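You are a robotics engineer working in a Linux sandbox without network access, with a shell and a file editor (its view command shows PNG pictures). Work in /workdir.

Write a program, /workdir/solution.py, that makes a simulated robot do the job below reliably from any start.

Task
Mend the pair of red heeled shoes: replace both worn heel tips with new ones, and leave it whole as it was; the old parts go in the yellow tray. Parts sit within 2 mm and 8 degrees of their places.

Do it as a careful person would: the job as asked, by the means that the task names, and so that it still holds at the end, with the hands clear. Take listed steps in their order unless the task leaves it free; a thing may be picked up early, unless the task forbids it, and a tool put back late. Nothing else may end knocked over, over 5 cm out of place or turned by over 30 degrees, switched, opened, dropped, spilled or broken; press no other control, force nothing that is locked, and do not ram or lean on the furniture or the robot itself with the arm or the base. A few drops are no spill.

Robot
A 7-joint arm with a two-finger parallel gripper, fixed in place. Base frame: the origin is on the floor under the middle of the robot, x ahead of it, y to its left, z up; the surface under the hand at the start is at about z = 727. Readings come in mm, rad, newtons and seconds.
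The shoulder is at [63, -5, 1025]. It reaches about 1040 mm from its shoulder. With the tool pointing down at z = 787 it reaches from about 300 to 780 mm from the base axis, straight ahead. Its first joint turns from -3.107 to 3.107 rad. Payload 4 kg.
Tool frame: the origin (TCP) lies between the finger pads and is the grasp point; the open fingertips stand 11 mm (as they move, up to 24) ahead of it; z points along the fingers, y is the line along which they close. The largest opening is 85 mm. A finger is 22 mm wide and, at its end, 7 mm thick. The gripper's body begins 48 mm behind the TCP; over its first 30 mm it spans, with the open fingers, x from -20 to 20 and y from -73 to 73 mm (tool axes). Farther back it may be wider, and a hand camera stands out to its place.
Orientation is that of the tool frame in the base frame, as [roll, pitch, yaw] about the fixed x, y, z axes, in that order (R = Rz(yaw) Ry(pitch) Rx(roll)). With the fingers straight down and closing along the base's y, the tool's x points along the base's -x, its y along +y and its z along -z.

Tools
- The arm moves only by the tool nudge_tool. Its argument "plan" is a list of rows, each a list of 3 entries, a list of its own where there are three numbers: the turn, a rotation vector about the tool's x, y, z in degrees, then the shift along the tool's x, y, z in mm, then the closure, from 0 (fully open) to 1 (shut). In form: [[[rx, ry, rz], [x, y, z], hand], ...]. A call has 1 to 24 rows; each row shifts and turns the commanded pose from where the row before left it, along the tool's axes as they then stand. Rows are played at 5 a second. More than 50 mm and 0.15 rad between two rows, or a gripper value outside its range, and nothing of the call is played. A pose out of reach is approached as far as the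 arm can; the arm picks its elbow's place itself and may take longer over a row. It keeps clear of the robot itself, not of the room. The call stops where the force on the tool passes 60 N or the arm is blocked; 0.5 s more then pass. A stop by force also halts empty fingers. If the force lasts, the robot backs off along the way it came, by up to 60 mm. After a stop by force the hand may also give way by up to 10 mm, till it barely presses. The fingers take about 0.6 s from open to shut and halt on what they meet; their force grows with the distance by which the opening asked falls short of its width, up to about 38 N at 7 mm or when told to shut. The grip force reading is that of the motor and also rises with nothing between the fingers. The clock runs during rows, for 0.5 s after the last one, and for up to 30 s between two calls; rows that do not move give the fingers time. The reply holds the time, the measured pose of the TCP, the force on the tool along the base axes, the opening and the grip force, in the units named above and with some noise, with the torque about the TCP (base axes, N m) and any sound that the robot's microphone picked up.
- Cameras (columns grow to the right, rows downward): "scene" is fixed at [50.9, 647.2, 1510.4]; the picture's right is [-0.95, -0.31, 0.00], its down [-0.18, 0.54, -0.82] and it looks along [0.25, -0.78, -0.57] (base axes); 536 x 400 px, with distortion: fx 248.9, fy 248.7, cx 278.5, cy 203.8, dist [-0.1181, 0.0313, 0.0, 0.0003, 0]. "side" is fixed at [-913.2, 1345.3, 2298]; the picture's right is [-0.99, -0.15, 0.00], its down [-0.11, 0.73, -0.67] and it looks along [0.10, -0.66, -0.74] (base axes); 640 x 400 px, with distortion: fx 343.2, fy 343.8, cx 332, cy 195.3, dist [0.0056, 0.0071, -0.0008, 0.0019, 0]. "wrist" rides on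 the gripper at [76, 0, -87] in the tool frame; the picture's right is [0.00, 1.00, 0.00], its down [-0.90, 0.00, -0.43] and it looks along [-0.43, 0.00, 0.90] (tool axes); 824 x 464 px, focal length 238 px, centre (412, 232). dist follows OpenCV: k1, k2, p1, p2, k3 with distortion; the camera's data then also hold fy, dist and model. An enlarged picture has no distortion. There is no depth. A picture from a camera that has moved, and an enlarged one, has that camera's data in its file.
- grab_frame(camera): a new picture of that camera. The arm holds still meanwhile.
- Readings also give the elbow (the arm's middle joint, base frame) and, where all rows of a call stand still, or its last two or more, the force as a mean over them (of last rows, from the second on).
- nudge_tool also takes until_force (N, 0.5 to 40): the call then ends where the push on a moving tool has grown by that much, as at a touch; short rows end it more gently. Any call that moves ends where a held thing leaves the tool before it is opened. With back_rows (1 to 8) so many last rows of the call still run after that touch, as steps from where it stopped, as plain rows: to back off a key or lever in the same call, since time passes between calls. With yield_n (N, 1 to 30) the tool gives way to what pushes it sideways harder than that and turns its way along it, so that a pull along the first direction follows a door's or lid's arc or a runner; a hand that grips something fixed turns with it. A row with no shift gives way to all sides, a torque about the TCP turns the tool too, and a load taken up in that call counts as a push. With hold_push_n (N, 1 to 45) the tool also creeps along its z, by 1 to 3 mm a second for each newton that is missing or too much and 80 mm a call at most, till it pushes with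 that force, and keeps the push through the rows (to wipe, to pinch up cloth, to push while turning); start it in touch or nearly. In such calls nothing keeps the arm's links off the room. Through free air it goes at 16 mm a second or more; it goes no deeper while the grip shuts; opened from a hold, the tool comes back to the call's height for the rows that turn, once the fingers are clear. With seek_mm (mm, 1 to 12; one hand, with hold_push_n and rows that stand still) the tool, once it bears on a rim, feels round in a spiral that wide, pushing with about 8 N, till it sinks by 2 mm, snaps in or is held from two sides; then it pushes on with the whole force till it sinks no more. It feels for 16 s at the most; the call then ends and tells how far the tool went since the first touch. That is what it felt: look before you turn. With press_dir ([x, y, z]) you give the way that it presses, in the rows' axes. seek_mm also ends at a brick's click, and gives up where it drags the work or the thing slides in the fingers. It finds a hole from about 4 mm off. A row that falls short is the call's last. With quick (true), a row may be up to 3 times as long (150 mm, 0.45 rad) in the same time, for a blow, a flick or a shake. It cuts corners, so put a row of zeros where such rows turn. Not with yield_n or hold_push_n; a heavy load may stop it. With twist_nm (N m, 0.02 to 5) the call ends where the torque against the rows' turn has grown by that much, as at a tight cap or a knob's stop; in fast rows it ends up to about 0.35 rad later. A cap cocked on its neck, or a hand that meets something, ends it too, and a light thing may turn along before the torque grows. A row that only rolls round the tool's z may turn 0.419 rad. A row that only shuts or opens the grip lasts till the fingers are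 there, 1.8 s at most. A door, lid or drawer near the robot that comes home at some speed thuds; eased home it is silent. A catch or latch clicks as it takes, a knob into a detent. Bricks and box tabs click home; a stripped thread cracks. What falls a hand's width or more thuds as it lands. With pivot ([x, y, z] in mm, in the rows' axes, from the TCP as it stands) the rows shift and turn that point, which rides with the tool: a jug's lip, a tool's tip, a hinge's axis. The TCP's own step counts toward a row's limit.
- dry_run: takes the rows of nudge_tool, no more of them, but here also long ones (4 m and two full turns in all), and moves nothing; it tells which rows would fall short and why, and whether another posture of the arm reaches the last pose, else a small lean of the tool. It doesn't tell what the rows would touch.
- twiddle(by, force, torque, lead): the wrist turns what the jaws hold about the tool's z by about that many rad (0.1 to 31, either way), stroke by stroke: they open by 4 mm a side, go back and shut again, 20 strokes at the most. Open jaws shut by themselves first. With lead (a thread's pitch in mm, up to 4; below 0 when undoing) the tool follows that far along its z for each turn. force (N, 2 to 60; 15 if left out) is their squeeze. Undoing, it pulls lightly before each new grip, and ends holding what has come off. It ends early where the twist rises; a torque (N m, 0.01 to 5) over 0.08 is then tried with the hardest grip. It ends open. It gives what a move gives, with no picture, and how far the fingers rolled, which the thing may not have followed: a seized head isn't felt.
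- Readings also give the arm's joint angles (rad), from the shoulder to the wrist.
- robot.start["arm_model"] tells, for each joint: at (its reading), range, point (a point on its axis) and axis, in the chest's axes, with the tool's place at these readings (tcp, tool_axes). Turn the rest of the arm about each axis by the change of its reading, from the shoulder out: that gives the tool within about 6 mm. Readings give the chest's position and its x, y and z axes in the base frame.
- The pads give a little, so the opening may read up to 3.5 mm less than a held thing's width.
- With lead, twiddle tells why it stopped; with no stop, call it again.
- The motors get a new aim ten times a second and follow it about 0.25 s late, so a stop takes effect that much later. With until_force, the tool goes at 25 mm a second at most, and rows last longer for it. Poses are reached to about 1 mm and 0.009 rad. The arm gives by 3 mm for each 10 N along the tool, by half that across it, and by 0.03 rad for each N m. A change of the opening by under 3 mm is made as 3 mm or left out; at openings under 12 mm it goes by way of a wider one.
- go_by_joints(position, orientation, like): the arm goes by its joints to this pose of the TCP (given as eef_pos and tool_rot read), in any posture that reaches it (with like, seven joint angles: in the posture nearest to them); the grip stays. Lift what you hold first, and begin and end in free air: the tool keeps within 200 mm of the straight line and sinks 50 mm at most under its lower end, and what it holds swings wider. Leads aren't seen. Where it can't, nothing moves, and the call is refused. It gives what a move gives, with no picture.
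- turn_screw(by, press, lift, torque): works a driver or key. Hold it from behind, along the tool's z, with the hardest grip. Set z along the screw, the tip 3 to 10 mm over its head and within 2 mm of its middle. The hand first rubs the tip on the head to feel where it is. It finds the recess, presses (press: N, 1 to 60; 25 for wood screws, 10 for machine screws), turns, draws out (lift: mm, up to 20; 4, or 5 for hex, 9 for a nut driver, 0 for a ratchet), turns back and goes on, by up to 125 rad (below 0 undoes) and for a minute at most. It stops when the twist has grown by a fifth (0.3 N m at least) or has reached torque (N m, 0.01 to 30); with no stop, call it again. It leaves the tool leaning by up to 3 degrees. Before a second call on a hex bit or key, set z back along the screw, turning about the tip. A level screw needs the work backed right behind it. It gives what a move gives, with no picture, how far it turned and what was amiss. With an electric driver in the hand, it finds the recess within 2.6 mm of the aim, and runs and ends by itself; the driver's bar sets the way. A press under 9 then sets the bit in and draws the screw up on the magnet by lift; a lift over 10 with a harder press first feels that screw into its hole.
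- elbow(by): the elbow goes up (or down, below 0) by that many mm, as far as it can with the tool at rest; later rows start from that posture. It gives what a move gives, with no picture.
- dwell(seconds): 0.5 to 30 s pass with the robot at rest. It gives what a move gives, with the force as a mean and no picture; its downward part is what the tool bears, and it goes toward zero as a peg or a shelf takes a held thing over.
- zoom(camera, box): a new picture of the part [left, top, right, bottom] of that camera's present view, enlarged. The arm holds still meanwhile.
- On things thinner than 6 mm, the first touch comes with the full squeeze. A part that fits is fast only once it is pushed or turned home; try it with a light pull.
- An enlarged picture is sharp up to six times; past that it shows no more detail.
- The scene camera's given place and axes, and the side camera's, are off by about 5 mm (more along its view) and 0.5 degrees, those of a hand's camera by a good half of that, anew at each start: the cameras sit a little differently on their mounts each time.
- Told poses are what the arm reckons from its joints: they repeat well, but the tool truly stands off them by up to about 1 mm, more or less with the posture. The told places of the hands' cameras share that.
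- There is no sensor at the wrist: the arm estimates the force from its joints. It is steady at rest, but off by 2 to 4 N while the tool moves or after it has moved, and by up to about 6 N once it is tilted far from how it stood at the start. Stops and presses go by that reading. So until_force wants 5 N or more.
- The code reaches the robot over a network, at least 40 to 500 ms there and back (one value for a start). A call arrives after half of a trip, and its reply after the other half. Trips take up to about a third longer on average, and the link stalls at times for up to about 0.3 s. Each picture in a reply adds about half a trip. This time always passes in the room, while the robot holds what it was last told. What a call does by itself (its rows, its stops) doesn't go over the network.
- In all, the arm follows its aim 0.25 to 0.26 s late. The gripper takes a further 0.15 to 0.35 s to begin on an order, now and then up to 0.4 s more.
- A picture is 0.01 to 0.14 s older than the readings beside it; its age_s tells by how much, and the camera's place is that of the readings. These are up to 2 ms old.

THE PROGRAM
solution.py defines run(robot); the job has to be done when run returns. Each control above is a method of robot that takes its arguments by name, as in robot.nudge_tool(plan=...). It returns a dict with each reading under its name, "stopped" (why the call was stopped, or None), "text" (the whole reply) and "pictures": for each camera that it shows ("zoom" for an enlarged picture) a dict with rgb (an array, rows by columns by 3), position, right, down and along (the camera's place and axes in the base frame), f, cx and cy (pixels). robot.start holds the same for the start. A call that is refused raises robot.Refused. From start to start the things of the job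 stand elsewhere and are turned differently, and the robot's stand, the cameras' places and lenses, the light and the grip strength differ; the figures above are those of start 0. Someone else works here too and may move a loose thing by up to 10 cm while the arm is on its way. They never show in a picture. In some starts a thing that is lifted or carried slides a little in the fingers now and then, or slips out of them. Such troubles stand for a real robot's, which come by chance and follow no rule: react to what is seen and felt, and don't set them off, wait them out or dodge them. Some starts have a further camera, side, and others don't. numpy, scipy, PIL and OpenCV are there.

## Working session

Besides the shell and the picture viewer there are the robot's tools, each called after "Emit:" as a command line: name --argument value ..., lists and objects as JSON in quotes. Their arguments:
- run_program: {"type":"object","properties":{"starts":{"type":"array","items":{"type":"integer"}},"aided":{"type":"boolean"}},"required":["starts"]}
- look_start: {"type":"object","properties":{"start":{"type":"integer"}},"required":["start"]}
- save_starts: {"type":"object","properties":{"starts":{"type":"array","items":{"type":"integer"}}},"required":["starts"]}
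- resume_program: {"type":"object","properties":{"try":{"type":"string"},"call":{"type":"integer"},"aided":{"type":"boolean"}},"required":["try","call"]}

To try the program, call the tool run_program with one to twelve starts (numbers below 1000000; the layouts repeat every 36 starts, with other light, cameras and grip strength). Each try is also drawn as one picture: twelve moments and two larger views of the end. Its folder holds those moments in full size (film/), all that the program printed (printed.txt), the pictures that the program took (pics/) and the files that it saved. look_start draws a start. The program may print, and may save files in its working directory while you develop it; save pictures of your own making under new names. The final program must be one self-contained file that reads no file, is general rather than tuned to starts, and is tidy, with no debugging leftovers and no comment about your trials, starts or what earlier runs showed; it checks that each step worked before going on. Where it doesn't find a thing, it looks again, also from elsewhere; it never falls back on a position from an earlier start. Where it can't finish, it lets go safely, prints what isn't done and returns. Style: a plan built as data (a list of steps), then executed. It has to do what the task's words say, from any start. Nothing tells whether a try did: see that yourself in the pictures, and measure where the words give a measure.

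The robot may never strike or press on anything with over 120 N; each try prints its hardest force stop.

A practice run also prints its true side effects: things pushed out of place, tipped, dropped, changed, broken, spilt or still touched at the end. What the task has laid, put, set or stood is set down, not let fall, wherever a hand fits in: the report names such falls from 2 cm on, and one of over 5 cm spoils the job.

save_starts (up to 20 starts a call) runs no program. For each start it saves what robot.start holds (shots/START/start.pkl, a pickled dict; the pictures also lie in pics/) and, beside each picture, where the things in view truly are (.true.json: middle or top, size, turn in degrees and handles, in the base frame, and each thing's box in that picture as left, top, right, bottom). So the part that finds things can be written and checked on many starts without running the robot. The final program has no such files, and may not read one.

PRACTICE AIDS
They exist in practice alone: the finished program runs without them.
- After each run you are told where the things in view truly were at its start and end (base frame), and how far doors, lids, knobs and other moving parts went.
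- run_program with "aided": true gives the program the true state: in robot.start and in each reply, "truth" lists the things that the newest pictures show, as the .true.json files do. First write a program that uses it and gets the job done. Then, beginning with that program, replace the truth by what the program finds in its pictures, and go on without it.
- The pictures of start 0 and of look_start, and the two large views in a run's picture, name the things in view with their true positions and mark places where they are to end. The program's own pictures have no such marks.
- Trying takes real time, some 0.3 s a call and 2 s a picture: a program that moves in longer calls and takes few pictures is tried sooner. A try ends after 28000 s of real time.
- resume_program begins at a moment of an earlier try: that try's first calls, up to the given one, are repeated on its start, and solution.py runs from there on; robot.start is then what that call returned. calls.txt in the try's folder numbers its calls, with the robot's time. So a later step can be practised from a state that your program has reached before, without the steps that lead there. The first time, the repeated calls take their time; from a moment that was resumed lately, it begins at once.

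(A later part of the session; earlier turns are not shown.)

```bash
cd /workdir && wc -l src/*.py && cat src/a_head.py src/b_vision.py
```

```text
  118 src/a_head.py
  338 src/b_vision.py
  172 src/c_find.py
  182 src/d_space.py
  255 src/e_robot.py
  164 src/f_plan.py
  484 src/g_job.py
 1713 total
"""Replace the worn heel tips of a pair of shoes.

Lengths are in mm, angles in rad. A pose is a 4 x 4 matrix. The tip's own frame
lies in the middle of its tread, x toward the straight edge, z away from the pins.
The bench frame lies on the bench top midway between the heels, x toward the toes.
"""
import contextlib
import functools
import itertools
from dataclasses import dataclass

import cv2
import numpy as np
from scipy import ndimage, sparse
from scipy.spatial.transform import Rotation

X, Y, Z = np.eye(3)

# Heel tip: a D-shaped plate with two pins below it and five ribs on its tread.
RADIUS = 17.0
THICK = 9.0
BEVEL = 0.7
PIN_X, PIN_RADIUS, PIN_END = (-7.0, 8.0), 2.05, 20.3
RIB_X, RIB_WIDTH, RIB_HALF = (-7.25, -2.25, 2.75, 7.75, 12.75), 1.95, 12.1
HOLE_RADIUS = 2.75
SQUASH = 0.045  # share by which the rubber gives in a full grip

# Shoe stand.
BENCH_HEIGHT = 730.0  # rough; the true height is measured
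HEEL_GAP = 104.0
TREAD_HEIGHT = 149.8

LEFT, RIGHT = 1, -1
WORN, NEW, BARE = "worn", "new", "bare"


class Mishap(Exception):
    """Something went amiss that another attempt may put right."""


class Trouble(Exception):
    """A step cannot be done."""


@dataclass(eq=False)
class Tip:
    """A tip that lies about, and how well the picture bore it out."""
    kind: str
    frame: np.ndarray
    quality: float = 0.0


@dataclass
class Tray:
    """The tray as seen: the share of its outline that showed, and a yellowness that parts it from the bench."""
    frame: np.ndarray
    share: float
    level: float


@dataclass
class Hold:
    """A tip in the fingers; grasp is the tool's pose in the tip's frame."""
    kind: str
    grasp: np.ndarray
    width: float


# ---------------------------------------------------------------- geometry

def unit(v):
    return v / np.maximum(np.linalg.norm(v, axis=-1, keepdims=True), 1e-9)


def wrap(angle):
    return (angle + np.pi) % (2 * np.pi) - np.pi


def rot(vector):
    return Rotation.from_rotvec(vector).as_matrix()


def rotvec(matrix):
    return Rotation.from_matrix(matrix).as_rotvec()


def pose(place=(0, 0, 0), axes=np.eye(3)):
    result = np.eye(4)
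    result[:3, :3], result[:3, 3] = axes, place
    return result


def inverse(frame):
    return pose(-frame[:3, :3].T @ frame[:3, 3], frame[:3, :3].T)


def apply(frame, points):
    return np.asarray(points, float) @ frame[:3, :3].T + frame[:3, 3]


def shifted(frame, by):
    return pose(frame[:3, 3] + by, frame[:3, :3])


def heading(frame):
    return np.arctan2(frame[1, 0], frame[0, 0])


def apart(a, b):
    """Distance and angle between two poses."""
    return np.linalg.norm(a[:3, 3] - b[:3, 3]), np.linalg.norm(rotvec(a[:3, :3].T @ b[:3, :3]))


def finger_reach(width):
    """How far the fingertips stand ahead of the TCP at this opening."""
    return np.sqrt(57.5 ** 2 - (width / 2 - 5.7) ** 2) - 33.0


# ---------------------------------------------------------------- pictures

class View:
    """A picture with its camera's pose; mount corrects the told pose."""

    def __init__(self, picture, mount=np.eye(4)):
        axes = np.array([picture["right"], picture["down"], picture["along"]], float).T
        self.frame = pose(picture["position"], rot(rotvec(axes))) @ mount
        self.eye = self.frame[:3, 3]
        self.f = picture["f"]
        self.centre = np.array([picture["cx"], picture["cy"]]) - 0.5
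        self.rgb = np.ascontiguousarray(picture["rgb"])
        self.size = np.array(self.rgb.shape[1::-1])

    def tone(self):
        """Log colours, in which dark and bright things show alike contrast."""
        return np.log(cv2.GaussianBlur(self.rgb.astype(np.float32), (0, 0), 1.0) + 12)

    def project(self, points):
        local = (points - self.eye) @ self.frame[:3, :3]
        return self.centre + self.f * local[..., :2] / np.maximum(local[..., 2:], 1e-3)

    def scale(self, point):
        """Pixels per mm at this point."""
        return self.f / max((point - self.eye) @ self.frame[:3, 2], 1e-3)

    def inside(self, pixels, margin=0):
        return ((pixels >= margin) & (pixels <= self.size - 1 - margin)).all(-1)

    def read(self, image, pixels):
        grid = np.clip(pixels, -1e4, 1e4).astype(np.float32)
        return cv2.remap(image, grid, None, cv2.INTER_LINEAR, borderMode=cv2.BORDER_REPLICATE)

    def patch(self, points, spacing):
        """Log colours on a grid of points that lie so many mm apart, and where it is in view."""
        pixels = self.project(points)
        middle = points[points.shape[0] // 2, points.shape[1] // 2]
        blur = 0.35 * spacing * min(self.scale(middle), 20)
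        image = np.log(cv2.GaussianBlur(self.rgb.astype(np.float32), (0, 0), max(blur, 0.5)) + 12)
        return self.read(image, pixels), self.inside(pixels)


def plane_grid(frame, xs, ys):
    gx, gy = np.meshgrid(xs, ys, indexing="ij")
    return apply(frame, np.stack([gx, gy, 0 * gx], -1))


def peaks(score, size, count):
    """Indices of the highest local maxima."""
    found = np.argwhere(score == ndimage.maximum_filter(score, size))
    return found[np.argsort(-score[tuple(found.T)])[:count]]


# ---------------------------------------------------------------- edge models
# A model maps the eye's place (in the thing's frame) to rows of edge samples:
# point, tangent, polarity (1: brighter on the left, seen from outside; 0: either)
# and the part that the sample belongs to.

OUTLINE, CREASE, MARK, PIN = range(4)


def edge_rows(points, tangents, polarity, part):
    rows = np.empty((len(points), 8))
    rows[:, :3], rows[:, 3:6], rows[:, 6], rows[:, 7] = points, tangents, polarity, part
    return rows


def segment(a, b, count, polarity=0, part=MARK):
    a, b = np.array(a, float), np.array(b, float)
    return edge_rows(a + np.outer((np.arange(count) + 0.5) / count, b - a), unit(b - a), polarity, part)


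def circle(centre, radius, count, polarity):
    angle = np.arange(count) * 2 * np.pi / count
    out = np.stack([np.cos(angle), np.sin(angle), 0 * angle], -1)
    return edge_rows(centre + radius * out, np.cross(Z, out), polarity, MARK)


def d_outline(radius):
    """Points round the D, anticlockwise, with their outward normals."""
    angle = np.linspace(np.pi / 2, 3 * np.pi / 2, 26)
    arc = np.stack([np.cos(angle), np.sin(angle), 0 * angle], -1)
    side = np.linspace(2, radius - 1.5, 7)[:, None] * X
    front = np.linspace(1.5 - radius, radius - 1.5, 16)[:, None] * Y
    points = np.vstack([radius * arc, side - radius * Y, front + radius * X, side[::-1] + radius * Y])
    return points, np.vstack([arc, [-Y] * 7, [X] * 16, [Y] * 7])


RIM, RIM_OUT = d_outline(RADIUS - BEVEL)
RIBS = np.vstack([segment((x + s * RIB_WIDTH / 2, -s * RIB_HALF, 0), (x + s * RIB_WIDTH / 2, s * RIB_HALF, 0), 6, 1)
                  for x in RIB_X for s in (1, -1)]
                 + [segment((x + s * 0.1, s * RIB_HALF, 0), (x - s * 0.1, s * RIB_HALF, 0), 1, 1)
                    for x in RIB_X for s in (1, -1)])


def over_plate(points, margin=0.0):
    x, y = points[..., 0], points[..., 1]
    return (np.hypot(np.minimum(x, 0), y) < RADIUS + margin) & (x < RADIUS + margin)


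def plate_edges(eye):
    """The plate's silhouette, and the creases between faces that are both in sight."""
    rows = []
    tangent = np.cross(Z, RIM_OUT)
    for height, normal in ((-BEVEL, Z), (BEVEL - THICK, -Z)):
        points = RIM + height * Z
        sight = unit(eye - points)
        face, wall = sight @ normal > 0, (sight * RIM_OUT).sum(1) > 0
        graze = unit(np.cross(tangent, sight))
        graze *= np.sign((graze * (RIM_OUT + normal)).sum(1))[:, None]
        crease = face & wall
        points = points + BEVEL * np.where(crease[:, None], unit(RIM_OUT + normal), graze)
        rows.append(edge_rows(points, tangent, 0, np.where(crease, CREASE, OUTLINE))[face | wall])
    sight = unit(eye)
    across = unit(np.cross(Z, sight))
    count = int(round(4 * np.hypot(*sight[:2])))
    for out in (across, -across):
        corner = (RADIUS - BEVEL) * (out if out[0] < 0 else X + np.sign(out[1]) * Y) + BEVEL * out
        rows.append(segment(corner - Z, corner - (THICK - 1) * Z, count, 0, OUTLINE))
    return np.vstack(rows)


def pin_edges(eye):
    """Those flanks of the pins that the plate does not hide."""
    sight = unit(eye)
    across = unit(np.cross(Z, sight)) * PIN_RADIUS
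    count = int(round(4 * np.hypot(*sight[:2])))
    rows = np.vstack([segment(x * X + s * across - (THICK + 1) * Z, x * X + s * across - (PIN_END - 2) * Z, count, 0, PIN)
                      for x in PIN_X for s in (-1, 1)])
    if eye[2] > -THICK:
        sight = eye - rows[:, :3]
        rows = rows[~over_plate(rows[:, :3] + sight * (-THICK - rows[:, 2:3]) / sight[:, 2:], 1.0)]
    return rows


def worn_tip_edges(eye):
    return np.vstack([plate_edges(eye), pin_edges(eye)])


def new_tip_edges(eye):
    ribs = RIBS if unit(eye)[2] > 0.3 else RIBS[:0]
    return np.vstack([worn_tip_edges(eye), ribs])


def bare_heel_edges(eye):
    """The heel's face, in the frame of the tip that belongs on it."""
    rows = plate_edges(eye + THICK * Z)
    rows = np.vstack([rows[rows[:, 2] > -2]] + [circle(x * X, HOLE_RADIUS, 24, -1) for x in PIN_X])
    rows[:, 2] -= THICK
    return rows


def pad_edges(width):
    """The pale flanks of both finger pads, in the tool's frame."""
    low, high = finger_reach(width) - 37.5, finger_reach(width) - 4
    rows = []
    for side in (-1, 1):
        near, far = sorted(side * (width / 2 + np.array([1.55, 6.75])))
        rows += [segment((11, far, low + 1), (11, far, high), 14, 1),
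                 segment((11, near, high), (11, near, low + 1), 14, 1),
                 segment((11, near + 0.8, low), (11, far - 0.8, low), 8, 1)]
    return np.vstack(rows)


# ---------------------------------------------------------------- model fitting

def edge_probe(view, frame, rows, reach):
    """Look across each model edge, up to reach mm, for the nearest strong edge in the picture.

    Returns the points, their normals in the picture, and the offsets (mm) and strengths found.
    """
    points = apply(frame, rows[:, :3])
    scale = view.scale(points.mean(0))
    pixels = view.project(points)
    along = unit(view.project(points + 0.1 * rows[:, 3:6] @ frame[:3, :3].T) - pixels)
    left = np.stack([along[:, 1], -along[:, 0]], -1)
    pitch = max(reach * scale / 12, 0.7)
    count = int(np.ceil(reach * scale / pitch)) + 1
    steps = np.arange(-count, count + 1) * pitch
    line = pixels[:, None] + steps[:, None] * left[:, None]
    profile = sum(view.read(view.tone, line + k * 0.4 * scale * along[:, None]) for k in (-1, 0, 1)) / 3
    slope = ndimage.gaussian_filter1d(profile, max(0.12 * scale / pitch, 0.6), axis=1, order=1) * scale / pitch
    signed = np.maximum(slope.mean(2) * rows[:, 6:7], 0)
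    strength = np.where(rows[:, 6:7] != 0, signed, np.sqrt((slope ** 2).mean(2)))
    before, here, after = strength[:, :-2], strength[:, 1:-1], strength[:, 2:]
    merit = np.where((here > before) & (here >= after), here / (here + 0.25), 0)
    best = np.argmax(merit * np.exp(-(steps[1:-1] / scale / reach) ** 2), 1)
    before, here, after, merit = (a[np.arange(len(rows)), best] for a in (before, here, after, merit))
    fine = np.clip(0.5 * (before - after) / np.minimum(before - 2 * here + after, -1e-6), -0.5, 0.5)
    return points, left * (1 / scale), (steps[1:-1][best] + fine * pitch) / scale, merit * view.inside(pixels, 2)


UPRIGHT = (5, 5, 8, 0.001, 0.001, 0.2)  # the slack of a thing that cannot tilt


def nudged(frame, step):
    """The frame shifted by step[:3] and turned about its origin by step[3:], in base axes."""
    return pose(frame[:3, 3] + step[:3], rot(step[3:]) @ frame[:3, :3])


def fit(views, model, frame, slack, reaches):
    """Refine a pose so that the model's edges meet those in the pictures.

    slack: how far the first guess may be off, as three shifts and three turns in
    base axes, or as a matrix whose rows are the restraints.
    """
    guess = frame
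    restraint = np.diag(1 / np.array(slack, float)) if np.ndim(slack) == 1 else slack
    for reach in reaches:
        slopes, offsets, weights = [], [], []
        for view in views:
            rows = model(apply(inverse(frame), view.eye))
            points, normal, offset, merit = edge_probe(view, frame, rows, reach)
            pixels = view.project(points)
            shift = np.stack([((view.project(points + 0.01 * axis) - pixels) * normal).sum(1) * 100
                              for axis in (X, Y, Z)], -1)
            slopes.append(np.hstack([shift, np.cross(points - frame[:3, 3], shift)]))
            offsets.append(offset)
            weights.append(merit * np.where(rows[:, 7] == CREASE, 0.3, 1))
        slopes, offsets, weights = np.vstack(slopes), np.hstack(offsets), np.hstack(weights)
        gone = np.hstack([frame[:3, 3] - guess[:3, 3], rotvec(frame[:3, :3] @ guess[:3, :3].T)])
        step = np.zeros(6)
        for width in (1.0, 0.5, 0.3):
            spread = max(width * reach, 0.15)
            weight = weights / (1 + ((offsets - slopes @ step) / spread) ** 2) ** 2 / max(0.5 * reach, 0.4) ** 2
            step = np.linalg.solve(slopes.T @ (slopes * weight[:, None]) + restraint.T @ restraint,
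                                   slopes.T @ (weight * offsets) - restraint.T @ restraint @ gone)
        frame = nudged(frame, step)
    return frame


def support(view, model, frame, parts=(OUTLINE, MARK, PIN)):
    """For each edge sample of these parts, its normal in the picture and how well the picture bears it out."""
    rows = model(apply(inverse(frame), view.eye))
    rows = rows[np.isin(rows[:, 7], parts)]
    if not len(rows):
        return np.eye(2), np.zeros(2)
    _, normal, offset, merit = edge_probe(view, frame, rows, 1.0)
    return normal, np.minimum(merit * 2.5, 1) * np.exp(-(offset / 0.45) ** 2)


def agreement(view, model, frame, parts=(OUTLINE, MARK, PIN)):
    """How well the picture bears out the model's edges, from 0 to 1."""
    return float(support(view, model, frame, parts)[1].mean())


def likeness(view, model, frame):
    """Agreement in which the weakest direction counts for half, so that two parallel lines do not pass for a tip."""
    normal, borne = support(view, model, frame)
    weights = (normal @ circle(0 * Z, 1, 24, 0)[:, :2].T) ** 2 + 1e-12
    return float(borne.mean() + (borne @ weights / weights.sum(0)).min()) / 2


def scan(view, model, frame, shifts, tolerance=0.6):
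    """The best of many shifts of a pose, and how strong the edges under the model are there."""
    rows = model(apply(inverse(frame), view.eye))
    rows = rows[rows[:, 7] != CREASE]
    points = apply(frame, rows[:, :3])
    scale = view.scale(points.mean(0))
    along = unit(view.project(points + 0.1 * rows[:, 3:6] @ frame[:3, :3].T) - view.project(points))
    across = tolerance * scale * np.stack([along[:, 1], -along[:, 0]], -1)
    soft = cv2.GaussianBlur(view.tone, (0, 0), 0.5 * tolerance * scale)
    pixels = view.project(points + shifts[:, None])
    step = view.read(soft, pixels + across) - view.read(soft, pixels - across)
    step = np.where(rows[:, 6] != 0, step.mean(2) * rows[:, 6], np.sqrt((step ** 2).mean(2)))
    score = (step / (np.abs(step) + 0.12) * view.inside(pixels)).mean(1)
    return score.max(), shifted(frame, shifts[np.argmax(score)])


def lattice(axes, spans, step):
    """Shifts that fill a box along the given axes (rows)."""
    return np.array(list(itertools.product(*[np.arange(-s, s + 0.01, step) for s in spans]))) @ np.array(axes)


def frame_along(z_axis):
    x_axis = unit(np.cross(Y if abs(z_axis[1]) < 0.9 else X, z_axis))
    return np.array([x_axis, np.cross(z_axis, x_axis), z_axis]).T


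class Sketches:
    """A tip's edge directions as seen from every side, for finding it in any posture."""

    HALF, PLAY = 27, 12
    MIDDLE = -THICK / 2 * Z
    TILTS = ((0, 0.9, 6), (0.9, 2.0, 6), (2.0, 2.85, 2), (2.85, np.pi, 4))  # from, to, and guesses in that range

    def __init__(self, model, sides=170, spins=32):
        self.model, self.axes = model, []
        side = 2 * self.HALF + 1
        cells, values = [], []
        for k in range(sides):
            height, angle = 1 - (2 * k + 1) / sides, k * np.pi * (3 - np.sqrt(5))
            toward = np.append(np.sqrt(1 - height ** 2) * np.array([np.cos(angle), np.sin(angle)]), height)
            rows = model(self.MIDDLE + 250 * toward)
            weight = np.array([1, 0.3, 0.7, 0.7])[rows[:, 7].astype(int)]
            weight /= np.sqrt(100 * weight.sum())
            for spin in np.arange(spins) * 2 * np.pi / spins:
                axes = rot(spin * Z) @ frame_along(toward).T
                points, tangents = (rows[:, :3] - self.MIDDLE) @ axes.T, rows[:, 3:6] @ axes.T
                spot = np.round(points[:, :2] * 250 / (250 - points[:, 2:])).astype(int) + self.HALF
                cell = 2 * (spot[:, 0] * side + spot[:, 1])
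                twice = 2 * np.arctan2(tangents[:, 1], tangents[:, 0])
                cells.append(np.hstack([cell, cell + 1]))
                values.append(np.hstack([-weight * np.cos(twice), -weight * np.sin(twice)]))
                self.axes.append(axes)
        self.axes = np.array(self.axes)
        starts = np.cumsum([0] + [len(c) for c in cells])
        self.bank = sparse.csr_matrix((np.hstack(values).astype(np.float32), np.hstack(cells), starts),
                                      (len(cells), 2 * side * side))

    def guesses(self, view, near):
        """The likeliest poses of a tip about this point, some for each way that it may lie."""
        facing = pose(near, frame_along(unit(view.eye - near)))
        span = np.arange(-self.HALF - self.PLAY, self.HALF + self.PLAY + 0.1, 0.5)
        tone, _ = view.patch(plane_grid(facing, span, span), 0.5)
        dx, dy = (ndimage.gaussian_filter(tone, (0.8, 0.8, 0), order) * 2 for order in ((1, 0, 0), (0, 1, 0)))
        field = np.stack([(dx * dx - dy * dy).mean(2), 2 * (dx * dy).mean(2)], -1)
        field /= (dx * dx + dy * dy).mean(2)[..., None] + 0.07 ** 2
        field = cv2.GaussianBlur(field, (0, 0), 1.3)[::2, ::2]
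        side = 2 * self.HALF + 1
        offsets = [(i, j) for i in range(0, 2 * self.PLAY + 1) for j in range(i % 2, 2 * self.PLAY + 1, 2)]
        windows = np.stack([field[i:i + side, j:j + side].ravel() for i, j in offsets], 1)
        axes = facing[:3, :3] @ self.axes
        tilt, score = np.arccos(np.clip(axes[:, 2, 2], -1, 1)), self.bank @ windows
        ranking = np.argsort(-score.max(1))
        for least, most, count in self.TILTS:
            found = []
            for k in ranking[(least <= tilt[ranking]) & (tilt[ranking] <= most)]:
                middle = apply(facing, np.append(np.array(offsets[score[k].argmax()]) - self.PLAY, 0))
                guess = pose(middle - axes[k] @ self.MIDDLE, axes[k])
                if not any(gap < 3 and turn < 0.33 for gap, turn in (apart(guess, other) for other in found)):
                    found.append(guess)
                if len(found) == count:
                    break
            yield from found
```

```bash
cd /workdir && cat src/c_find.py
```

```text
# ---------------------------------------------------------------- finding things

def blob_score(image, spacing, inner, outer, spare):
    """By how much a disc outshines its surround, leaving out the spare worst of 12 directions."""
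    core = cv2.GaussianBlur(image, (0, 0), 0.5 * inner / spacing)
    soft = cv2.GaussianBlur(image, (0, 0), 3 / spacing)
    ring = [ndimage.shift(soft, np.round(outer / spacing * np.array([np.cos(a), np.sin(a)])), order=0, mode="nearest")
            for a in np.arange(12) * np.pi / 6]
    return core - np.sort(ring, 0)[11 - spare]


def bench_guesses(view, count):
    """Bench frames that fit two pale spots with dark between them and tan soles ahead, best first."""
    grid = plane_grid(pose((0, 0, BENCH_HEIGHT + TREAD_HEIGHT)), np.arange(0, 860, 2.0), np.arange(-800, 800, 2.0))
    pixels = view.project(grid)
    tone = view.read(view.tone, pixels)
    score = blob_score(1.5 * tone[..., 2] - 0.5 * tone[..., 0], 2.0, 13, 25, 1) * view.inside(pixels, 3)
    spots = [(score[i, j], grid[i, j]) for i, j in peaks(score, 13, 60) if score[i, j] > 0.1]
    ranked = []
    for (a, right), (b, left) in itertools.permutations(spots, 2):
        misfit = abs(np.linalg.norm(left - right) - HEEL_GAP)
        if misfit < 14:
            across = unit(left - right)
            treads = pose((left + right) / 2, np.array([np.cross(across, Z), across, Z]).T)
            probes = plane_grid(shifted(treads, -8 * Z), (0, 90, 105, 120), (-HEEL_GAP / 2, 0, HEEL_GAP / 2))
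            colour = view.read(view.tone, view.project(probes))
            soles, tips = colour[1:, ::2].mean(0), colour[0, ::2].mean(0)
            tan = np.minimum(soles[:, 0] - soles[:, 2] - tips[0] + tips[2], soles[:, 0] - colour[0, 1, 0]).min()
            ranked.append((min(a, b, 0.7) + min(tan, 0.6) - misfit / 50, shifted(treads, -TREAD_HEIGHT * Z)))
    return [frame for _, frame in sorted(ranked, key=lambda entry: -entry[0])[:count]]


def seat_of(bench, side):
    """The pose of a tip that sits on the left (1) or right (-1) heel."""
    return bench @ pose((0, side * HEEL_GAP / 2, TREAD_HEIGHT))


def bench_under(seats):
    left, right = seats[LEFT][:3, 3], seats[RIGHT][:3, 3]
    across = left - right
    return pose((left + right) / 2 - TREAD_HEIGHT * Z, rot(np.arctan2(-across[0], across[1]) * Z))


def find_upright(view, model, guess, play, turn, lift=UPRIGHT[2]):
    """Fit a level thing that lies within play mm sideways, lift mm in height and turn rad of the guess."""
    shifts = lattice((X, Y), (play, play), 1.0)
    _, best = max((scan(view, model, guess @ pose(axes=rot(angle * Z)), shifts, 0.8)
                   for angle in np.arange(-turn, turn + 0.01, 0.08)), key=lambda result: result[0])
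    return fit([view], model, best, (*UPRIGHT[:2], lift, *UPRIGHT[3:]), (2.5, 2, 1.5, 1, 0.7, 0.5))


def bench_grid(view, room):
    """Points 2 mm apart just over the bench, their log colours, and which of them are in plain sight."""
    grid = plane_grid(shifted(room.bench, 14 * Z), np.arange(-150, 240, 2.0), np.arange(-480, 760, 2.0))
    pixels, local = view.project(grid), apply(inverse(room.bench), grid)
    shown = view.inside(pixels, 3) & (pixels[..., 1] < view.centre[1] + 0.06 * view.f)  # the fingers begin there
    shown &= ((local[..., :2] > BENCH_TOP[0:4:2]) & (local[..., :2] < BENCH_TOP[1:4:2])).all(-1)
    shown[shown] = in_sight(view.eye, grid[shown], room.bench, TALL)
    return grid, view.read(view.tone, pixels), shown


def yellowness(tone):
    return tone[..., 1] - tone[..., 2]


def tray_pattern(points):
    """For points in the tray's frame: 1 in a band inside its outline, -1 in a band outside it, else 0."""
    depth = (TRAY_HALF - np.abs(points[..., :2])).min(-1) + 2
    return (np.clip(depth / 2, -1, 1) * (depth < 16) * (depth > -14)).astype(np.float32)


def find_tray(view, room):
    """The yellow tray, or None."""
    grid, tone, shown = bench_grid(view, room)
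    if not shown.any():
        return None
    yellow = yellowness(tone)
    image = (np.clip(yellow - np.median(yellow[shown]), 0, 0.3) - 0.05) * shown
    span = np.arange(-100, 101, 2.0)

    def best_place(yaw):
        kernel = tray_pattern(plane_grid(pose(axes=rot(-yaw * Z)), span, span))
        score = cv2.filter2D(image, -1, kernel, borderType=cv2.BORDER_CONSTANT)
        place = grid[np.unravel_index(np.argmax(score), score.shape)] - 14 * Z
        return score.max(), pose(place, room.bench[:3, :3] @ rot(yaw * Z)), np.count_nonzero(kernel)

    _, frame, whole = max(map(best_place, np.radians(np.arange(-90, 90, 3))), key=lambda result: result[0])
    pattern = tray_pattern(apply(inverse(frame), grid)) * shown
    inside, outside = yellow[pattern > 0], yellow[pattern < 0]
    if min(len(inside), len(outside)) < 0.18 * whole or np.median(inside) - np.median(outside) < 0.12:
        return None
    level = (np.median(inside) + np.median(outside)) / 2
    if min(np.mean(inside > level), np.mean(outside < level)) < 0.75:
        return None
    return Tray(frame, np.count_nonzero(pattern) / whole, level)


def tray_misfit(view, tray):
    """The share of the picture round the tray that is yellow where it should not be, or the other way round."""
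    span = np.arange(-110, 111, 4.0)
    grid = plane_grid(tray.frame, span, span)
    pixels = view.project(grid)
    shown = view.inside(pixels, 3) & (pixels[..., 1] < view.centre[1] - 0.1 * view.f)
    yellow = yellowness(view.read(view.tone, pixels)) > tray.level
    return np.count_nonzero(shown & (yellow == in_sight(view.eye, grid, tray.frame, TRAY))) / (shown.sum() + 1)


def is_over(tray, point):
    return tray is not None and (np.abs(apply(inverse(tray.frame), point)[:2]) < TRAY_HALF).all()


def tip_spots(view, room, kind):
    """Points where a loose tip of this kind may lie, with a score each, best first."""
    grid, tone, shown = bench_grid(view, room)
    image = 0.5 * tone[..., 2] - tone[..., 0] if kind == NEW else tone[..., 2]
    if kind == NEW and shown.any():
        below = view.eye + (grid - view.eye) * (view.eye[2] - room.bench[2, 3]) / (view.eye[2] - grid[0, 0, 2])
        plain = ndimage.binary_erosion(shown & in_sight(view.eye, below, room.bench, DARK))
        image = np.maximum(image - np.median(image[shown]), 0) * plain
    score = blob_score(image, 2.0, 13, 28, 3) * ndimage.binary_erosion(shown)
    return [(score[i, j], grid[i, j]) for i, j in peaks(score, 15, 30) if score[i, j] > 0.05]


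def evidence(view, model, frame):
    """How many of the model's edge samples the picture bears out, less a toll on all of them."""
    rows = model(apply(inverse(frame), view.eye))
    return (agreement(view, model, frame) - 0.5) * np.count_nonzero(rows[:, 7] != CREASE)


def face_tone(view, frame):
    """The log brightness of the plate."""
    span = np.linspace(-11, 11, 12)
    pixels = view.project(plane_grid(frame @ pose(Sketches.MIDDLE), span, span))
    return float(np.median(view.read(view.tone, pixels)[..., 2]))


def find_tip(view, room, sketches, near, expected=()):
    """The likeliest pose of a tip that lies about this point, perhaps in one of the expected poses."""
    def merit(frame):
        hull = apply(frame, TIP_HULL)
        afloat, sunk = room.distance(hull, 20), room.bench[2, 3] - hull[:, 2].min()
        return evidence(view, sketches.model, frame) - 2 * max(afloat - 3, sunk - 3, 0)

    best = max((fit([view], sketches.model, guess, (5, 5, 4, 0.2, 0.2, 0.2), (2.5, 2, 1.5, 1, 1, 0.7, 0.5, 0.5))
                for guess in itertools.chain(expected, sketches.guesses(view, near))), key=merit)
    upward = best[:3, np.argmax(np.abs(best[2, :3]))]
    flat = pose(best[:3, 3], rot(np.cross(upward, Z) * np.sign(upward[2])) @ best[:3, :3])
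    flat = fit([view], sketches.model, flat, UPRIGHT, (1.5, 1, 0.7, 0.5))
    return flat if merit(flat) > merit(best) - 2.5 else best


def find_held(view, plain_model, tool, guess):
    """The pose of a tip that is squashed between the pads and may have slid or swung, and how well it fits."""
    axes = tool[:3, :3]
    line = axes[:, 1] @ guess[:3, :3]

    def model(eye):
        rows = plain_model(eye)
        rows[:, :3] -= SQUASH * np.outer((rows[:, :3] - Sketches.MIDDLE) @ line, line)
        return rows

    guess = shifted(guess, -((apply(guess, Sketches.MIDDLE) - tool[:3, 3]) @ axes[:, 1]) * axes[:, 1])
    shifts = lattice(axes.T[::2], (9, 9), 1.0)
    starts = sorted((scan(view, model, nudged(guess, np.append(np.zeros(3), swing * axes[:, 1])), shifts)
                     for swing in np.arange(-0.6, 0.61, 0.1)), key=lambda result: -result[0])
    restraint = np.kron(np.eye(2), axes.T) / np.array([3, 1, 3, 0.05, 0.1, 0.05])[:, None]
    fits = [fit([view], model, start, restraint, (2, 1.5, 1, 0.7, 0.5, 0.5))
            for start in [guess] + [start for _, start in starts[:5]]]
    frame = max(fits, key=lambda frame: agreement(view, model, frame, range(4)) - 0.005 * apart(frame, guess)[0])
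    return frame, agreement(view, model, frame)
```

```bash
cd /workdir && cat src/d_space.py src/e_robot.py
```

```text
# ---------------------------------------------------------------- room to move
# Boxes are (x0, x1, y0, y1, z0, z1); drums are (radius, z0, z1).

BENCH_TOP = (-118, 210, -450, 1200, -40, 0)
SHOE = [(-31, 45, -33, 33, 0, 100), (-24, 22, -25, 25, 0, 114), (-17, 17, -17, 17, 0, TREAD_HEIGHT - THICK),
        (45, 70, -35, 35, 0, 126), (70, 100, -40, 40, 0, 148), (100, 205, -45, 45, 0, 154)]
FIXTURES = {
    "bench": [BENCH_TOP],
    "walls": [(241, 600, -900, 1200, -40, 900), (-400, 600, -900, -450, -40, 900)],
    "window frame": [(212, 241, 280, 1200, -40, 900), (212, 241, -900, -280, -40, 900)],
    "stand": [(-43, 196, -106, 106, 0, 8), (130, 147, -103, 103, 0, 156)],
    "shoes": [np.add(box, np.array([0, 0, 1, 1, 0, 0]) * side * HEEL_GAP / 2) for box in SHOE for side in (1, -1)],
    "block": [(-43, 87, 147, 194, 0, 14.5)],
    "stud rack": [(-73, -39, 295, 622, 0, 14.5), (-66, -46, 305, 612, 0, 30)],
    "boot": [(46, 155, 321, 592, 0, 8), (62, 136, 322, 590, 0, 145), (44, 150, 345, 565, 0, 145)],
    "poster": [(10, 212, 620, 1200, 0, 420)],
}
TALL = [box for boxes in FIXTURES.values() for box in boxes if box[5] > 50]
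DARK = FIXTURES["stand"] + FIXTURES["boot"] + FIXTURES["stud rack"]
TRAY_HALF, TRAY_RIM, TRAY_FLOOR = (65, 55), 28.0, 4.0
TRAY = [(-65, 65, -55, 55, 0, TRAY_FLOOR), (-65, -60, -55, 55, 0, TRAY_RIM), (60, 65, -55, 55, 0, TRAY_RIM),
        (-65, 65, -55, -50, 0, TRAY_RIM), (-65, 65, 50, 55, 0, TRAY_RIM)]
TIP = [(-RADIUS, RADIUS, -RADIUS, RADIUS, -THICK, 0), (-10, 10, -2, 2, -PIN_END, 0)]
HAND_BOXES = [(-28, 28, -38, 38, -85, -62), (30, 100, -22, 22, -125, -80), (40, 85, -48, 48, -175, -130),
              (-66, -30, -20, 20, -128, -82)]
HAND_DRUMS = [(39, -150, -85), (47, -360, -150)]
TRAVEL_HEIGHT = 215.0

TIP_PLATE = np.vstack([d_outline(RADIUS)[0] + h * Z for h in np.linspace(-THICK, 0, 7)]
                      + [[(RADIUS, y, h)] for y in (-RADIUS, RADIUS) for h in np.linspace(-THICK, 0, 7)])
TIP_HULL = np.vstack([TIP_PLATE] + [circle((x, 0, -PIN_END + 0.3), 1.5, 6, 0)[:, :3] for x in PIN_X])


def box_skin(box, spacing):
    ticks = [np.linspace(a, b, int(np.ceil((b - a) / spacing)) + 1) for a, b in np.reshape(box, (3, 2))]
    points = np.stack(np.meshgrid(*ticks), -1).reshape(-1, 3)
    return points[(np.isclose(points, box[0::2]) | np.isclose(points, box[1::2])).any(1)]


@functools.cache
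def hand_skin(width):
    """Groups of points on the hand, in the tool's frame, each with the margin that it must keep."""
    face, end = width / 2, finger_reach(width)
    knuckle = min(68, 54 + 0.5 * width)
    pad = box_skin((-11, 11, face, face + 7, end - 24, end), 4)
    links = np.vstack([box_skin(box, 10) for box in (
        (-8, 8, face + 7, face + 13, end - 40, end - 11), (-14, 14, face, face + 18, end - 48, end - 36),
        (-19.5, 19.5, face - 4, face + 32, end - 62, end - 44), (-19.5, 19.5, 20, knuckle, -88, -58),
        (-19.5, 19.5, face, (face + 32 + knuckle) / 2, -58, end - 62))])
    body = np.vstack([box_skin(box, 16) for box in HAND_BOXES]
                     + [circle(z * Z, radius, 16, 0)[:, :3] for radius, low, high in HAND_DRUMS
                        for z in np.linspace(low, high, 8)])
    mirror = np.array([1, -1, 1])
    return [(np.vstack([pad, pad * mirror]), 0.8), (np.vstack([links, links * mirror]), 2.5), (body, 4.0)]


class Room:
    """What stands about, as groups of boxes that each have a frame."""

    def __init__(self, bench, others=()):
        self.bench = bench
        groups = [(bench, sum(FIXTURES.values(), []))] + list(others)
        self.groups = [(inverse(frame), np.array(boxes, float)[:, 0::2], np.array(boxes, float)[:, 1::2])
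                       for frame, boxes in groups]

    def distance(self, points, most):
        """The least distance from these points to anything, up to most."""
        for into, low, high in self.groups:
            local = apply(into, points)
            near = ((local.max(0) > low - most) & (local.min(0) < high + most)).all(1)
            if near.any():
                gaps = np.maximum(np.maximum(low[near, None] - local, local - high[near, None]), 0)
                most = min(most, np.sqrt((gaps ** 2).sum(2).min()))
        return most

    def clearance(self, tools, width, enough=6.0):
        """The room that the hand has to spare at these poses, up to enough; below 0 it has too little."""
        for points, margin in hand_skin(round(width)):
            for tool in tools:
                enough = min(enough, self.distance(apply(tool, points), enough + margin + 0.1) - margin)
                if enough < -0.7:
                    return enough
        return enough


def in_sight(eye, points, frame, boxes):
    """Which points none of these boxes hides from the eye."""
    start, ends = apply(inverse(frame), eye), apply(inverse(frame), points)
    clear = np.ones(ends.shape[:-1], bool)
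    ray = np.where(np.abs(ends - start) < 1e-6, 1e-6, ends - start)
    for box in boxes:
        near, far = (box[0::2] - start) / ray, (box[1::2] - start) / ray
        clear &= np.maximum(np.minimum(near, far).max(-1), 0) > np.minimum(np.maximum(near, far).min(-1), 1)
    return clear


# ---------------------------------------------------------------- grasps
# A grasp is the tool's pose in the tip's frame, with the width between the pads and a cost.

MOST_LEAN = np.radians(58)

# Axes in which a tip may be let go, each with a cost: best are those that leave the tread up.
POSTURES = ([(rot(side * tilt * X), cost) for side in (-1, 1)
             for tilt, cost in ((0.61, 0.5), (1.05, 2.5), (1.3, 5.0), (1.53, 9.0), (1.68, 13.0))]
            + [(rot(tilt * Y), cost) for tilt, cost in ((0, 0.0), (0.98, 4.0), (1.53, 10.0), (1.68, 14.0), (np.pi, 24.0))])


def lean_of(tool):
    """The angle between the fingers and straight down."""
    return np.arccos(max(min(-tool[2, 2], 1.0), -1.0))


def square_grasps():
    """Grasps flat on two opposite walls of the plate that leave its underside free."""
    for quarter, pitch in itertools.product(range(4), np.radians(np.arange(-35, 36, 5))):
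        axes = hand_axes(quarter * np.pi / 2) @ rot(pitch * Y)
        depth = min(7.5, 10.5 - 11 * abs(np.sin(pitch)))
        pad_end = np.array([0 if quarter % 2 else 3, 0, -depth])
        yield pose(pad_end - finger_reach(2 * RADIUS) * axes[:, 2], axes), 2 * RADIUS, (pitch / 0.3) ** 2


def rough_grasps(up, step):
    """Grasps in any direction, step degrees apart, that hold the plate by friction, for a tip with this side up."""
    offsets = np.array(list(itertools.product(np.arange(-9, 10, 3), np.arange(-2, 18, 1.0))))
    lanes = [np.abs(offsets[:, 0] - x) < 4 for x in (-6, 0, 6)] if step < 15 else [True]
    for spin, roll, pitch in np.radians(list(itertools.product(np.arange(0, 360, step), np.arange(-30, 31, step),
                                                               np.arange(-180, 180, step)))):
        axes = hand_axes(spin) @ rot(roll * X) @ rot(pitch * Y)
        down = -up @ axes
        if down[2] < np.cos(MOST_LEAN):
            continue
        local = (TIP_PLATE + THICK / 2 * Z) @ axes
        low, high = local[:, 1].min(), local[:, 1].max()
        touches = [local[np.abs(local[:, 1] - side) < 0.25][:, ::2] for side in (low, high)]
        skew = np.linalg.norm(touches[0][:, None] - touches[1], axis=2).min() / (high - low)
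        if skew > 0.5:
            continue
        hold = np.min([np.minimum(11 - np.abs(t[:, 0] - offsets[:, :1]), offsets[:, 1:] - t[:, 1]).max(1)
                       for t in touches], 0)
        sink = offsets @ down[::2] + 11 * abs(down[0]) + (high - low + 22) / 2 * abs(down[1])
        slanted = 0.5 * (abs(np.sin(2 * spin)) + abs(roll) / 0.4)
        for least, lane in itertools.product((2.5, 3.5, 4.5, 6.0), lanes):
            firm = (hold >= least) & lane
            if firm.any():
                x, z = offsets[np.argmin(np.where(firm, sink + 0.05 * np.abs(offsets[:, 0]), np.inf))]
                place = axes @ (x, (low + high) / 2, z - finger_reach(high - low)) - THICK / 2 * Z
                yield pose(place, axes), high - low, 6 * skew + 20 * max(skew - 0.3, 0) + slanted + 30 / least ** 2


def overhang(grasp, width):
    """How far the pads stand out below the plate."""
    corners = [(x, y * width / 2, finger_reach(width)) for x in (-11, 11) for y in (-1, 1)]
    return -THICK - apply(grasp, corners)[:, 2].min()


def stood_on(place, axes):
    """The pose in which a tip with these axes stands on this point."""
    hull = TIP_HULL @ axes.T
    return pose(place - np.append((hull.min(0) + hull.max(0))[:2] / 2, hull[:, 2].min()), axes)


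def drop_height(axes, grasp, width):
    """How far above a flat top a tip with these axes has to be let go for the open fingers to stay clear of it."""
    corners = [(x, y * (width / 2 + 11), finger_reach(width)) for x in (-11, 11) for y in (-1, 1)]
    return max(2 - apply(stood_on(0 * Z, axes) @ grasp, corners)[:, 2].min(), 1.5)


def ways_to_lay(grasp, width):
    """The postures in which a tip can be laid down from this grasp, each with its cost."""
    for axes, cost in POSTURES:
        if lean_of(axes @ grasp[:3, :3]) < MOST_LEAN and drop_height(axes, grasp, width) < 7:
            yield axes, cost + 0.6 * (drop_height(axes, grasp, width) - 1.5)


@functools.cache
def all_grasps(up, step):
    """Grasps for a tip with this side up, each with a further cost for the best way to lay it down."""
    return [(grasp, width, cost, min((extra + (lean_of(axes @ grasp[:3, :3]) / 0.8) ** 2
                                      for axes, extra in ways_to_lay(grasp, width)), default=25))
            for grasp, width, cost in itertools.chain(rough_grasps(unit(np.array(up)), step), square_grasps())]


# ---------------------------------------------------------------- the robot

DOWN = np.diag([1.0, -1.0, -1.0])
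MOST_BEND = 1.92  # of the wrist


def hand_axes(yaw, lean=(0, 0, 0)):
    """Tool axes: fingers down, camera toward yaw, then leaned by a level rotation vector."""
    return rot(np.array(lean, float)) @ rot(yaw * Z) @ DOWN


def yaw_and_lean(tool):
    axis = np.cross(-Z, tool[:3, 2])
    lean = unit(axis) * np.arctan2(np.linalg.norm(axis), -tool[2, 2])
    return heading(rot(-lean) @ tool[:3, :3]), lean


def wrist_axes(roll, bend, twist):
    """Tool axes against the forearm at these angles of the last three joints."""
    return rot(-roll * Z) @ rot(bend * Y) @ rot((np.pi - twist) * Z)


def blend(a, b, share):
    return pose(a[:3, 3] + share * (b[:3, 3] - a[:3, 3]), a[:3, :3] @ rot(share * rotvec(a[:3, :3].T @ b[:3, :3])))


def straight(stops, step):
    """Poses in straight lines from the first stop on through the others, at most step mm apart."""
    poses = []
    for start, stop in zip(stops, stops[1:]):
        gap, turn = apart(start, stop)
        count = int(max(gap / step, turn / 0.1)) + 1
        poses += [blend(start, stop, (k + 1) / count) for k in range(count)]
    return poses


class Arm:
    """Moves the tool to poses in the base frame and keeps the latest readings."""

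    def __init__(self, robot):
        self.robot = robot
        self.closure = 0.0
        self.sounds = []
        self.note(robot.start)
        self.aim = self.tool
        points = np.array(robot.start["arm_model"]["point"]) + robot.start["chest position"]
        self.shoulder = np.append(points[0, :2], points[1, 2])
        self.upper, self.fore, self.hand = np.linalg.norm(np.diff([*points[1::2], self.tool[:3, 3]], axis=0), axis=1)

    def note(self, reply):
        self.tool = pose(reply["eef_pos"], Rotation.from_euler("xyz", reply["tool_rot"]).as_matrix())
        self.force = np.array(reply["contact_force"], float)
        self.width = reply["grip_width"]
        self.joints = reply["joint angles"]
        self.elbow_height = reply["elbow"][2]
        self.stopped = reply["stopped"]
        self.sounds += [line for line in reply["text"].splitlines() if line.startswith("heard")]

    def to_wrist(self, tool):
        return tool[:3, 3] - self.hand * tool[:3, 2] - self.shoulder

    def spare_reach(self, tool):
        return self.upper + self.fore - 15 - np.linalg.norm(self.to_wrist(tool))

    def posture(self, tool):
        """The joint angles at this pose with the elbow up and the wrist bent down."""
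        wrist = self.to_wrist(tool)
        bearing = np.arctan2(wrist[1], wrist[0])
        elbow = np.arccos(np.clip((wrist @ wrist - self.upper ** 2 - self.fore ** 2) / (2 * self.upper * self.fore), -1, 1))
        shoulder = np.arccos(unit(wrist)[2]) - np.arctan2(np.sin(elbow), self.upper / self.fore + np.cos(elbow))
        hand = rot(-(shoulder + elbow) * Y) @ rot(-bearing * Z) @ tool[:3, :3]
        return np.array([bearing, shoulder, 0, elbow, -np.arctan2(hand[1, 2], hand[0, 2]),
                         np.arccos(np.clip(hand[2, 2], -1, 1)), np.arctan2(hand[2, 1], hand[2, 0])])

    def elbow_sag(self):
        return float(self.shoulder[2] + self.upper * np.cos(self.posture(self.tool)[1]) - self.elbow_height)

    def within_reach(self, tool):
        """The pose, with the hand leaned back toward the shoulder as far as reach and wrist require."""
        axis = unit(np.cross(self.to_wrist(tool), Z))
        for angle in np.arange(0, 0.8, 0.03):
            leaned = pose(tool[:3, 3], rot(angle * axis) @ tool[:3, :3])
            if self.spare_reach(leaned) > 10 and self.posture(leaned)[5] < MOST_BEND:
                break
        return leaned

    def nearest(self, tool):
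        """A pose near this one that is well within reach."""
        inward = -unit(self.to_wrist(tool) * (1, 1, 0))
        while self.spare_reach(tool) < -70 and inward @ self.to_wrist(tool) < 0:
            tool = shifted(tool, 10 * inward)
        while np.linalg.norm(self.to_wrist(tool)[:2]) < 250:
            tool = shifted(tool, -10 * inward)
        return self.within_reach(tool)

    def play(self, poses, touching=False, **options):
        """Run through the poses; returns whether nothing stopped the arm."""
        for first in range(0, len(poses), 24):
            goals = poses[first:first + 24]
            steps = [inverse(start) @ goal for start, goal in zip([self.aim] + goals, goals)]
            rows = [[np.degrees(rotvec(step[:3, :3])).tolist(), step[:3, 3].tolist(), self.closure] for step in steps]
            self.note(self.robot.nudge_tool(plan=rows, **options))
            self.aim = goals[-1]
            gap, turn = apart(self.aim, self.tool)
            if self.stopped:
                self.aim = self.tool
                return False
            if not touching:
                self.aim = self.tool if gap > 2.5 or turn > 0.02 else blend(self.aim, self.tool, 0.4)
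        return True

    def through(self, stops, step=20.0, **options):
        return self.play(straight([self.aim, *stops], step), **options)

    def line(self, goal, step=20.0, **options):
        return self.through([goal], step, **options)

    def feel(self, goal, force):
        """Go slowly till the tool touches something; a single stop may be noise, so it goes on once more."""
        return any(self.line(goal, 5, until_force=force) or apart(self.tool, goal)[0] < 2.5 for _ in range(2))

    def turn_to(self, goal):
        """The turn about the vertical that leads to this pose, the way round that the last joint allows."""
        turn = wrap(yaw_and_lean(goal)[0] - yaw_and_lean(self.aim)[0])
        now, then = self.posture(self.aim), self.posture(goal)
        ends_at = self.joints[6] + turn - wrap(then[0] - now[0])
        ends_at += wrap(then[6] - ends_at)
        return turn if abs(ends_at) < 3.2 else turn + then[6] - ends_at

    def swing(self, goal, step=35.0):
        """Go to a pose in free air; returns whether the tool got there."""
        for _ in range(3):
            start, turn = self.aim, self.turn_to(goal)
            (yaw, lean), (_, goal_lean) = yaw_and_lean(start), yaw_and_lean(goal)
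            way = goal[:3, 3] - start[:3, 3]
            count = int(max(np.linalg.norm(way) / step, (abs(turn) + np.linalg.norm(goal_lean - lean)) / 0.13)) + 1
            if not self.play([pose(start[:3, 3] + t * way, hand_axes(yaw + t * turn, lean + t * (goal_lean - lean)))
                              for t in np.arange(1, count + 1) / count]):
                return False
            gap, turn = apart(self.tool, goal)
            if gap < 3 and turn < 0.025:
                return True
        return False

    def unwind(self):
        """After a far lean outward, turn the tool about the TCP till the wrist bends downward again."""
        for most_roll in [1.7] + [1.3] * 7:
            roll, bend, twist = self.joints[4:]
            if bend > 0.25 and abs(roll) < most_roll:
                return
            step = 0.5 * np.sign(roll)
            rolled = (roll - step, min(bend, 0.7), np.clip(twist + step, -2.6, 2.6))
            goal = wrist_axes(*rolled) if bend > 0.35 else wrist_axes(roll, bend + 0.2, twist)
            tool = self.aim @ pose(axes=wrist_axes(roll, bend, twist).T @ goal)
            if lean_of(tool) > MOST_LEAN + 0.1 or not self.line(tool):
                return

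    def regain_posture(self, tool):
        """Go by the joints to this pose in free air, with the elbow up."""
        self.note(self.robot.go_by_joints(position=tool[:3, 3].tolist(), like=self.posture(tool).tolist(),
                                          orientation=Rotation.from_matrix(tool[:3, :3]).as_euler("xyz").tolist()))
        self.aim = self.tool

    def lead(self):
        """How far the commanded pose stands above the tool."""
        return self.aim[2, 3] - self.tool[2, 3]

    def ease_off(self):
        self.line(shifted(self.aim, -self.lead() * Z), 4, touching=True)

    def tug(self):
        """Pull up harder step by step, to some 45 N; returns whether the tool came away."""
        free = self.tool[2, 3] + PIN_END - THICK
        while self.lead() < 25 and self.line(shifted(self.aim, 4.5 * Z), 2.5, touching=True):
            if self.tool[2, 3] > free:
                return True
        self.ease_off()
        return False

    def move_elbow(self, by):
        self.note(self.robot.elbow(by=by))
        self.aim = self.tool

    def press(self, most):
        """Push down in small steps till something is heard or the force has reached most."""
        self.sounds.clear()
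        while not self.sounds and self.force[2] < most and self.lead() > -36:
            if not self.line(shifted(self.aim, -np.clip(0.3 * (most - self.force[2]), 1.5, 4) * Z), 1.5, touching=True):
                break
        self.ease_off()

    def seek(self, direction, force, span):
        """Creep on till the held thing bears, feel round for its hole, and push it in with this force."""
        self.sounds.clear()
        self.play([self.aim] * 3, hold_push_n=force, seek_mm=span, press_dir=(direction @ self.aim[:3, :3]).tolist())

    def set_opening(self, width):
        """Have the fingers go to this opening along with the next move."""
        self.closure = float(np.clip(1 - width / 85.3, 0, 1))

    def open_to(self, width):
        self.set_opening(width)
        if abs(self.width - width) > 1.5:
            self.play([self.aim] * 3, touching=True)

    def grip(self):
        self.open_to(0)


class Eye:
    """The hand camera, with its mount measured against the finger pads."""

    def __init__(self, robot, arm):
        self.robot, self.arm = robot, arm
        self.wide = View(robot.start["pictures"]["wrist"])
        self.in_tool = inverse(arm.tool) @ self.wide.frame
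        self.mount = np.eye(4)

    def whole(self):
        return View(self.robot.grab_frame(camera="wrist")["pictures"]["wrist"], self.mount)

    def tool_of(self, view):
        """The tool's pose when this picture was taken."""
        return view.frame @ inverse(self.in_tool @ self.mount)

    def close_up(self, points, margin):
        """An enlarged picture that shows these points with a margin (mm) round them."""
        points = np.atleast_2d(points)
        self.wide.frame = self.arm.tool @ self.in_tool @ self.mount
        self.wide.eye = self.wide.frame[:3, 3]
        pixels, size = self.wide.project(points), self.wide.size
        border = 1.15 * margin * self.wide.scale(points.mean(0))
        low, high = pixels.min(0) - border, pixels.max(0) + border
        half = size / 2 * np.clip(((high - low) / size).max(), 1 / 6, 0.95)
        middle = np.clip((low + high) / 2, half, size - half)
        box = [int(round(v)) for v in np.hstack([middle - half, middle + half])]
        return View(self.robot.zoom(camera="wrist", box=box)["pictures"]["zoom"], self.mount)

    def calibrate(self):
        """Measure the mount, with empty fingers; returns whether the pads were found."""
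        tool, width = self.arm.tool, self.arm.width

        def model(_):
            return pad_edges(width)

        view = self.close_up(apply(tool, model(None)[:, :3]), 10)
        tool = self.tool_of(view)
        _, seen = scan(view, model, tool, lattice(view.frame[:3, :3].T, (7, 7, 14), 1.0))
        seen = fit([view], model, seen, (5, 5, 5, 0.002, 0.002, 0.002), (1.5, 1.2, 1, 0.7, 0.5, 0.5))
        if agreement(view, model, seen) < 0.6:
            return False
        self.mount = self.mount @ inverse(view.frame) @ tool @ inverse(seen) @ view.frame
        return True
```

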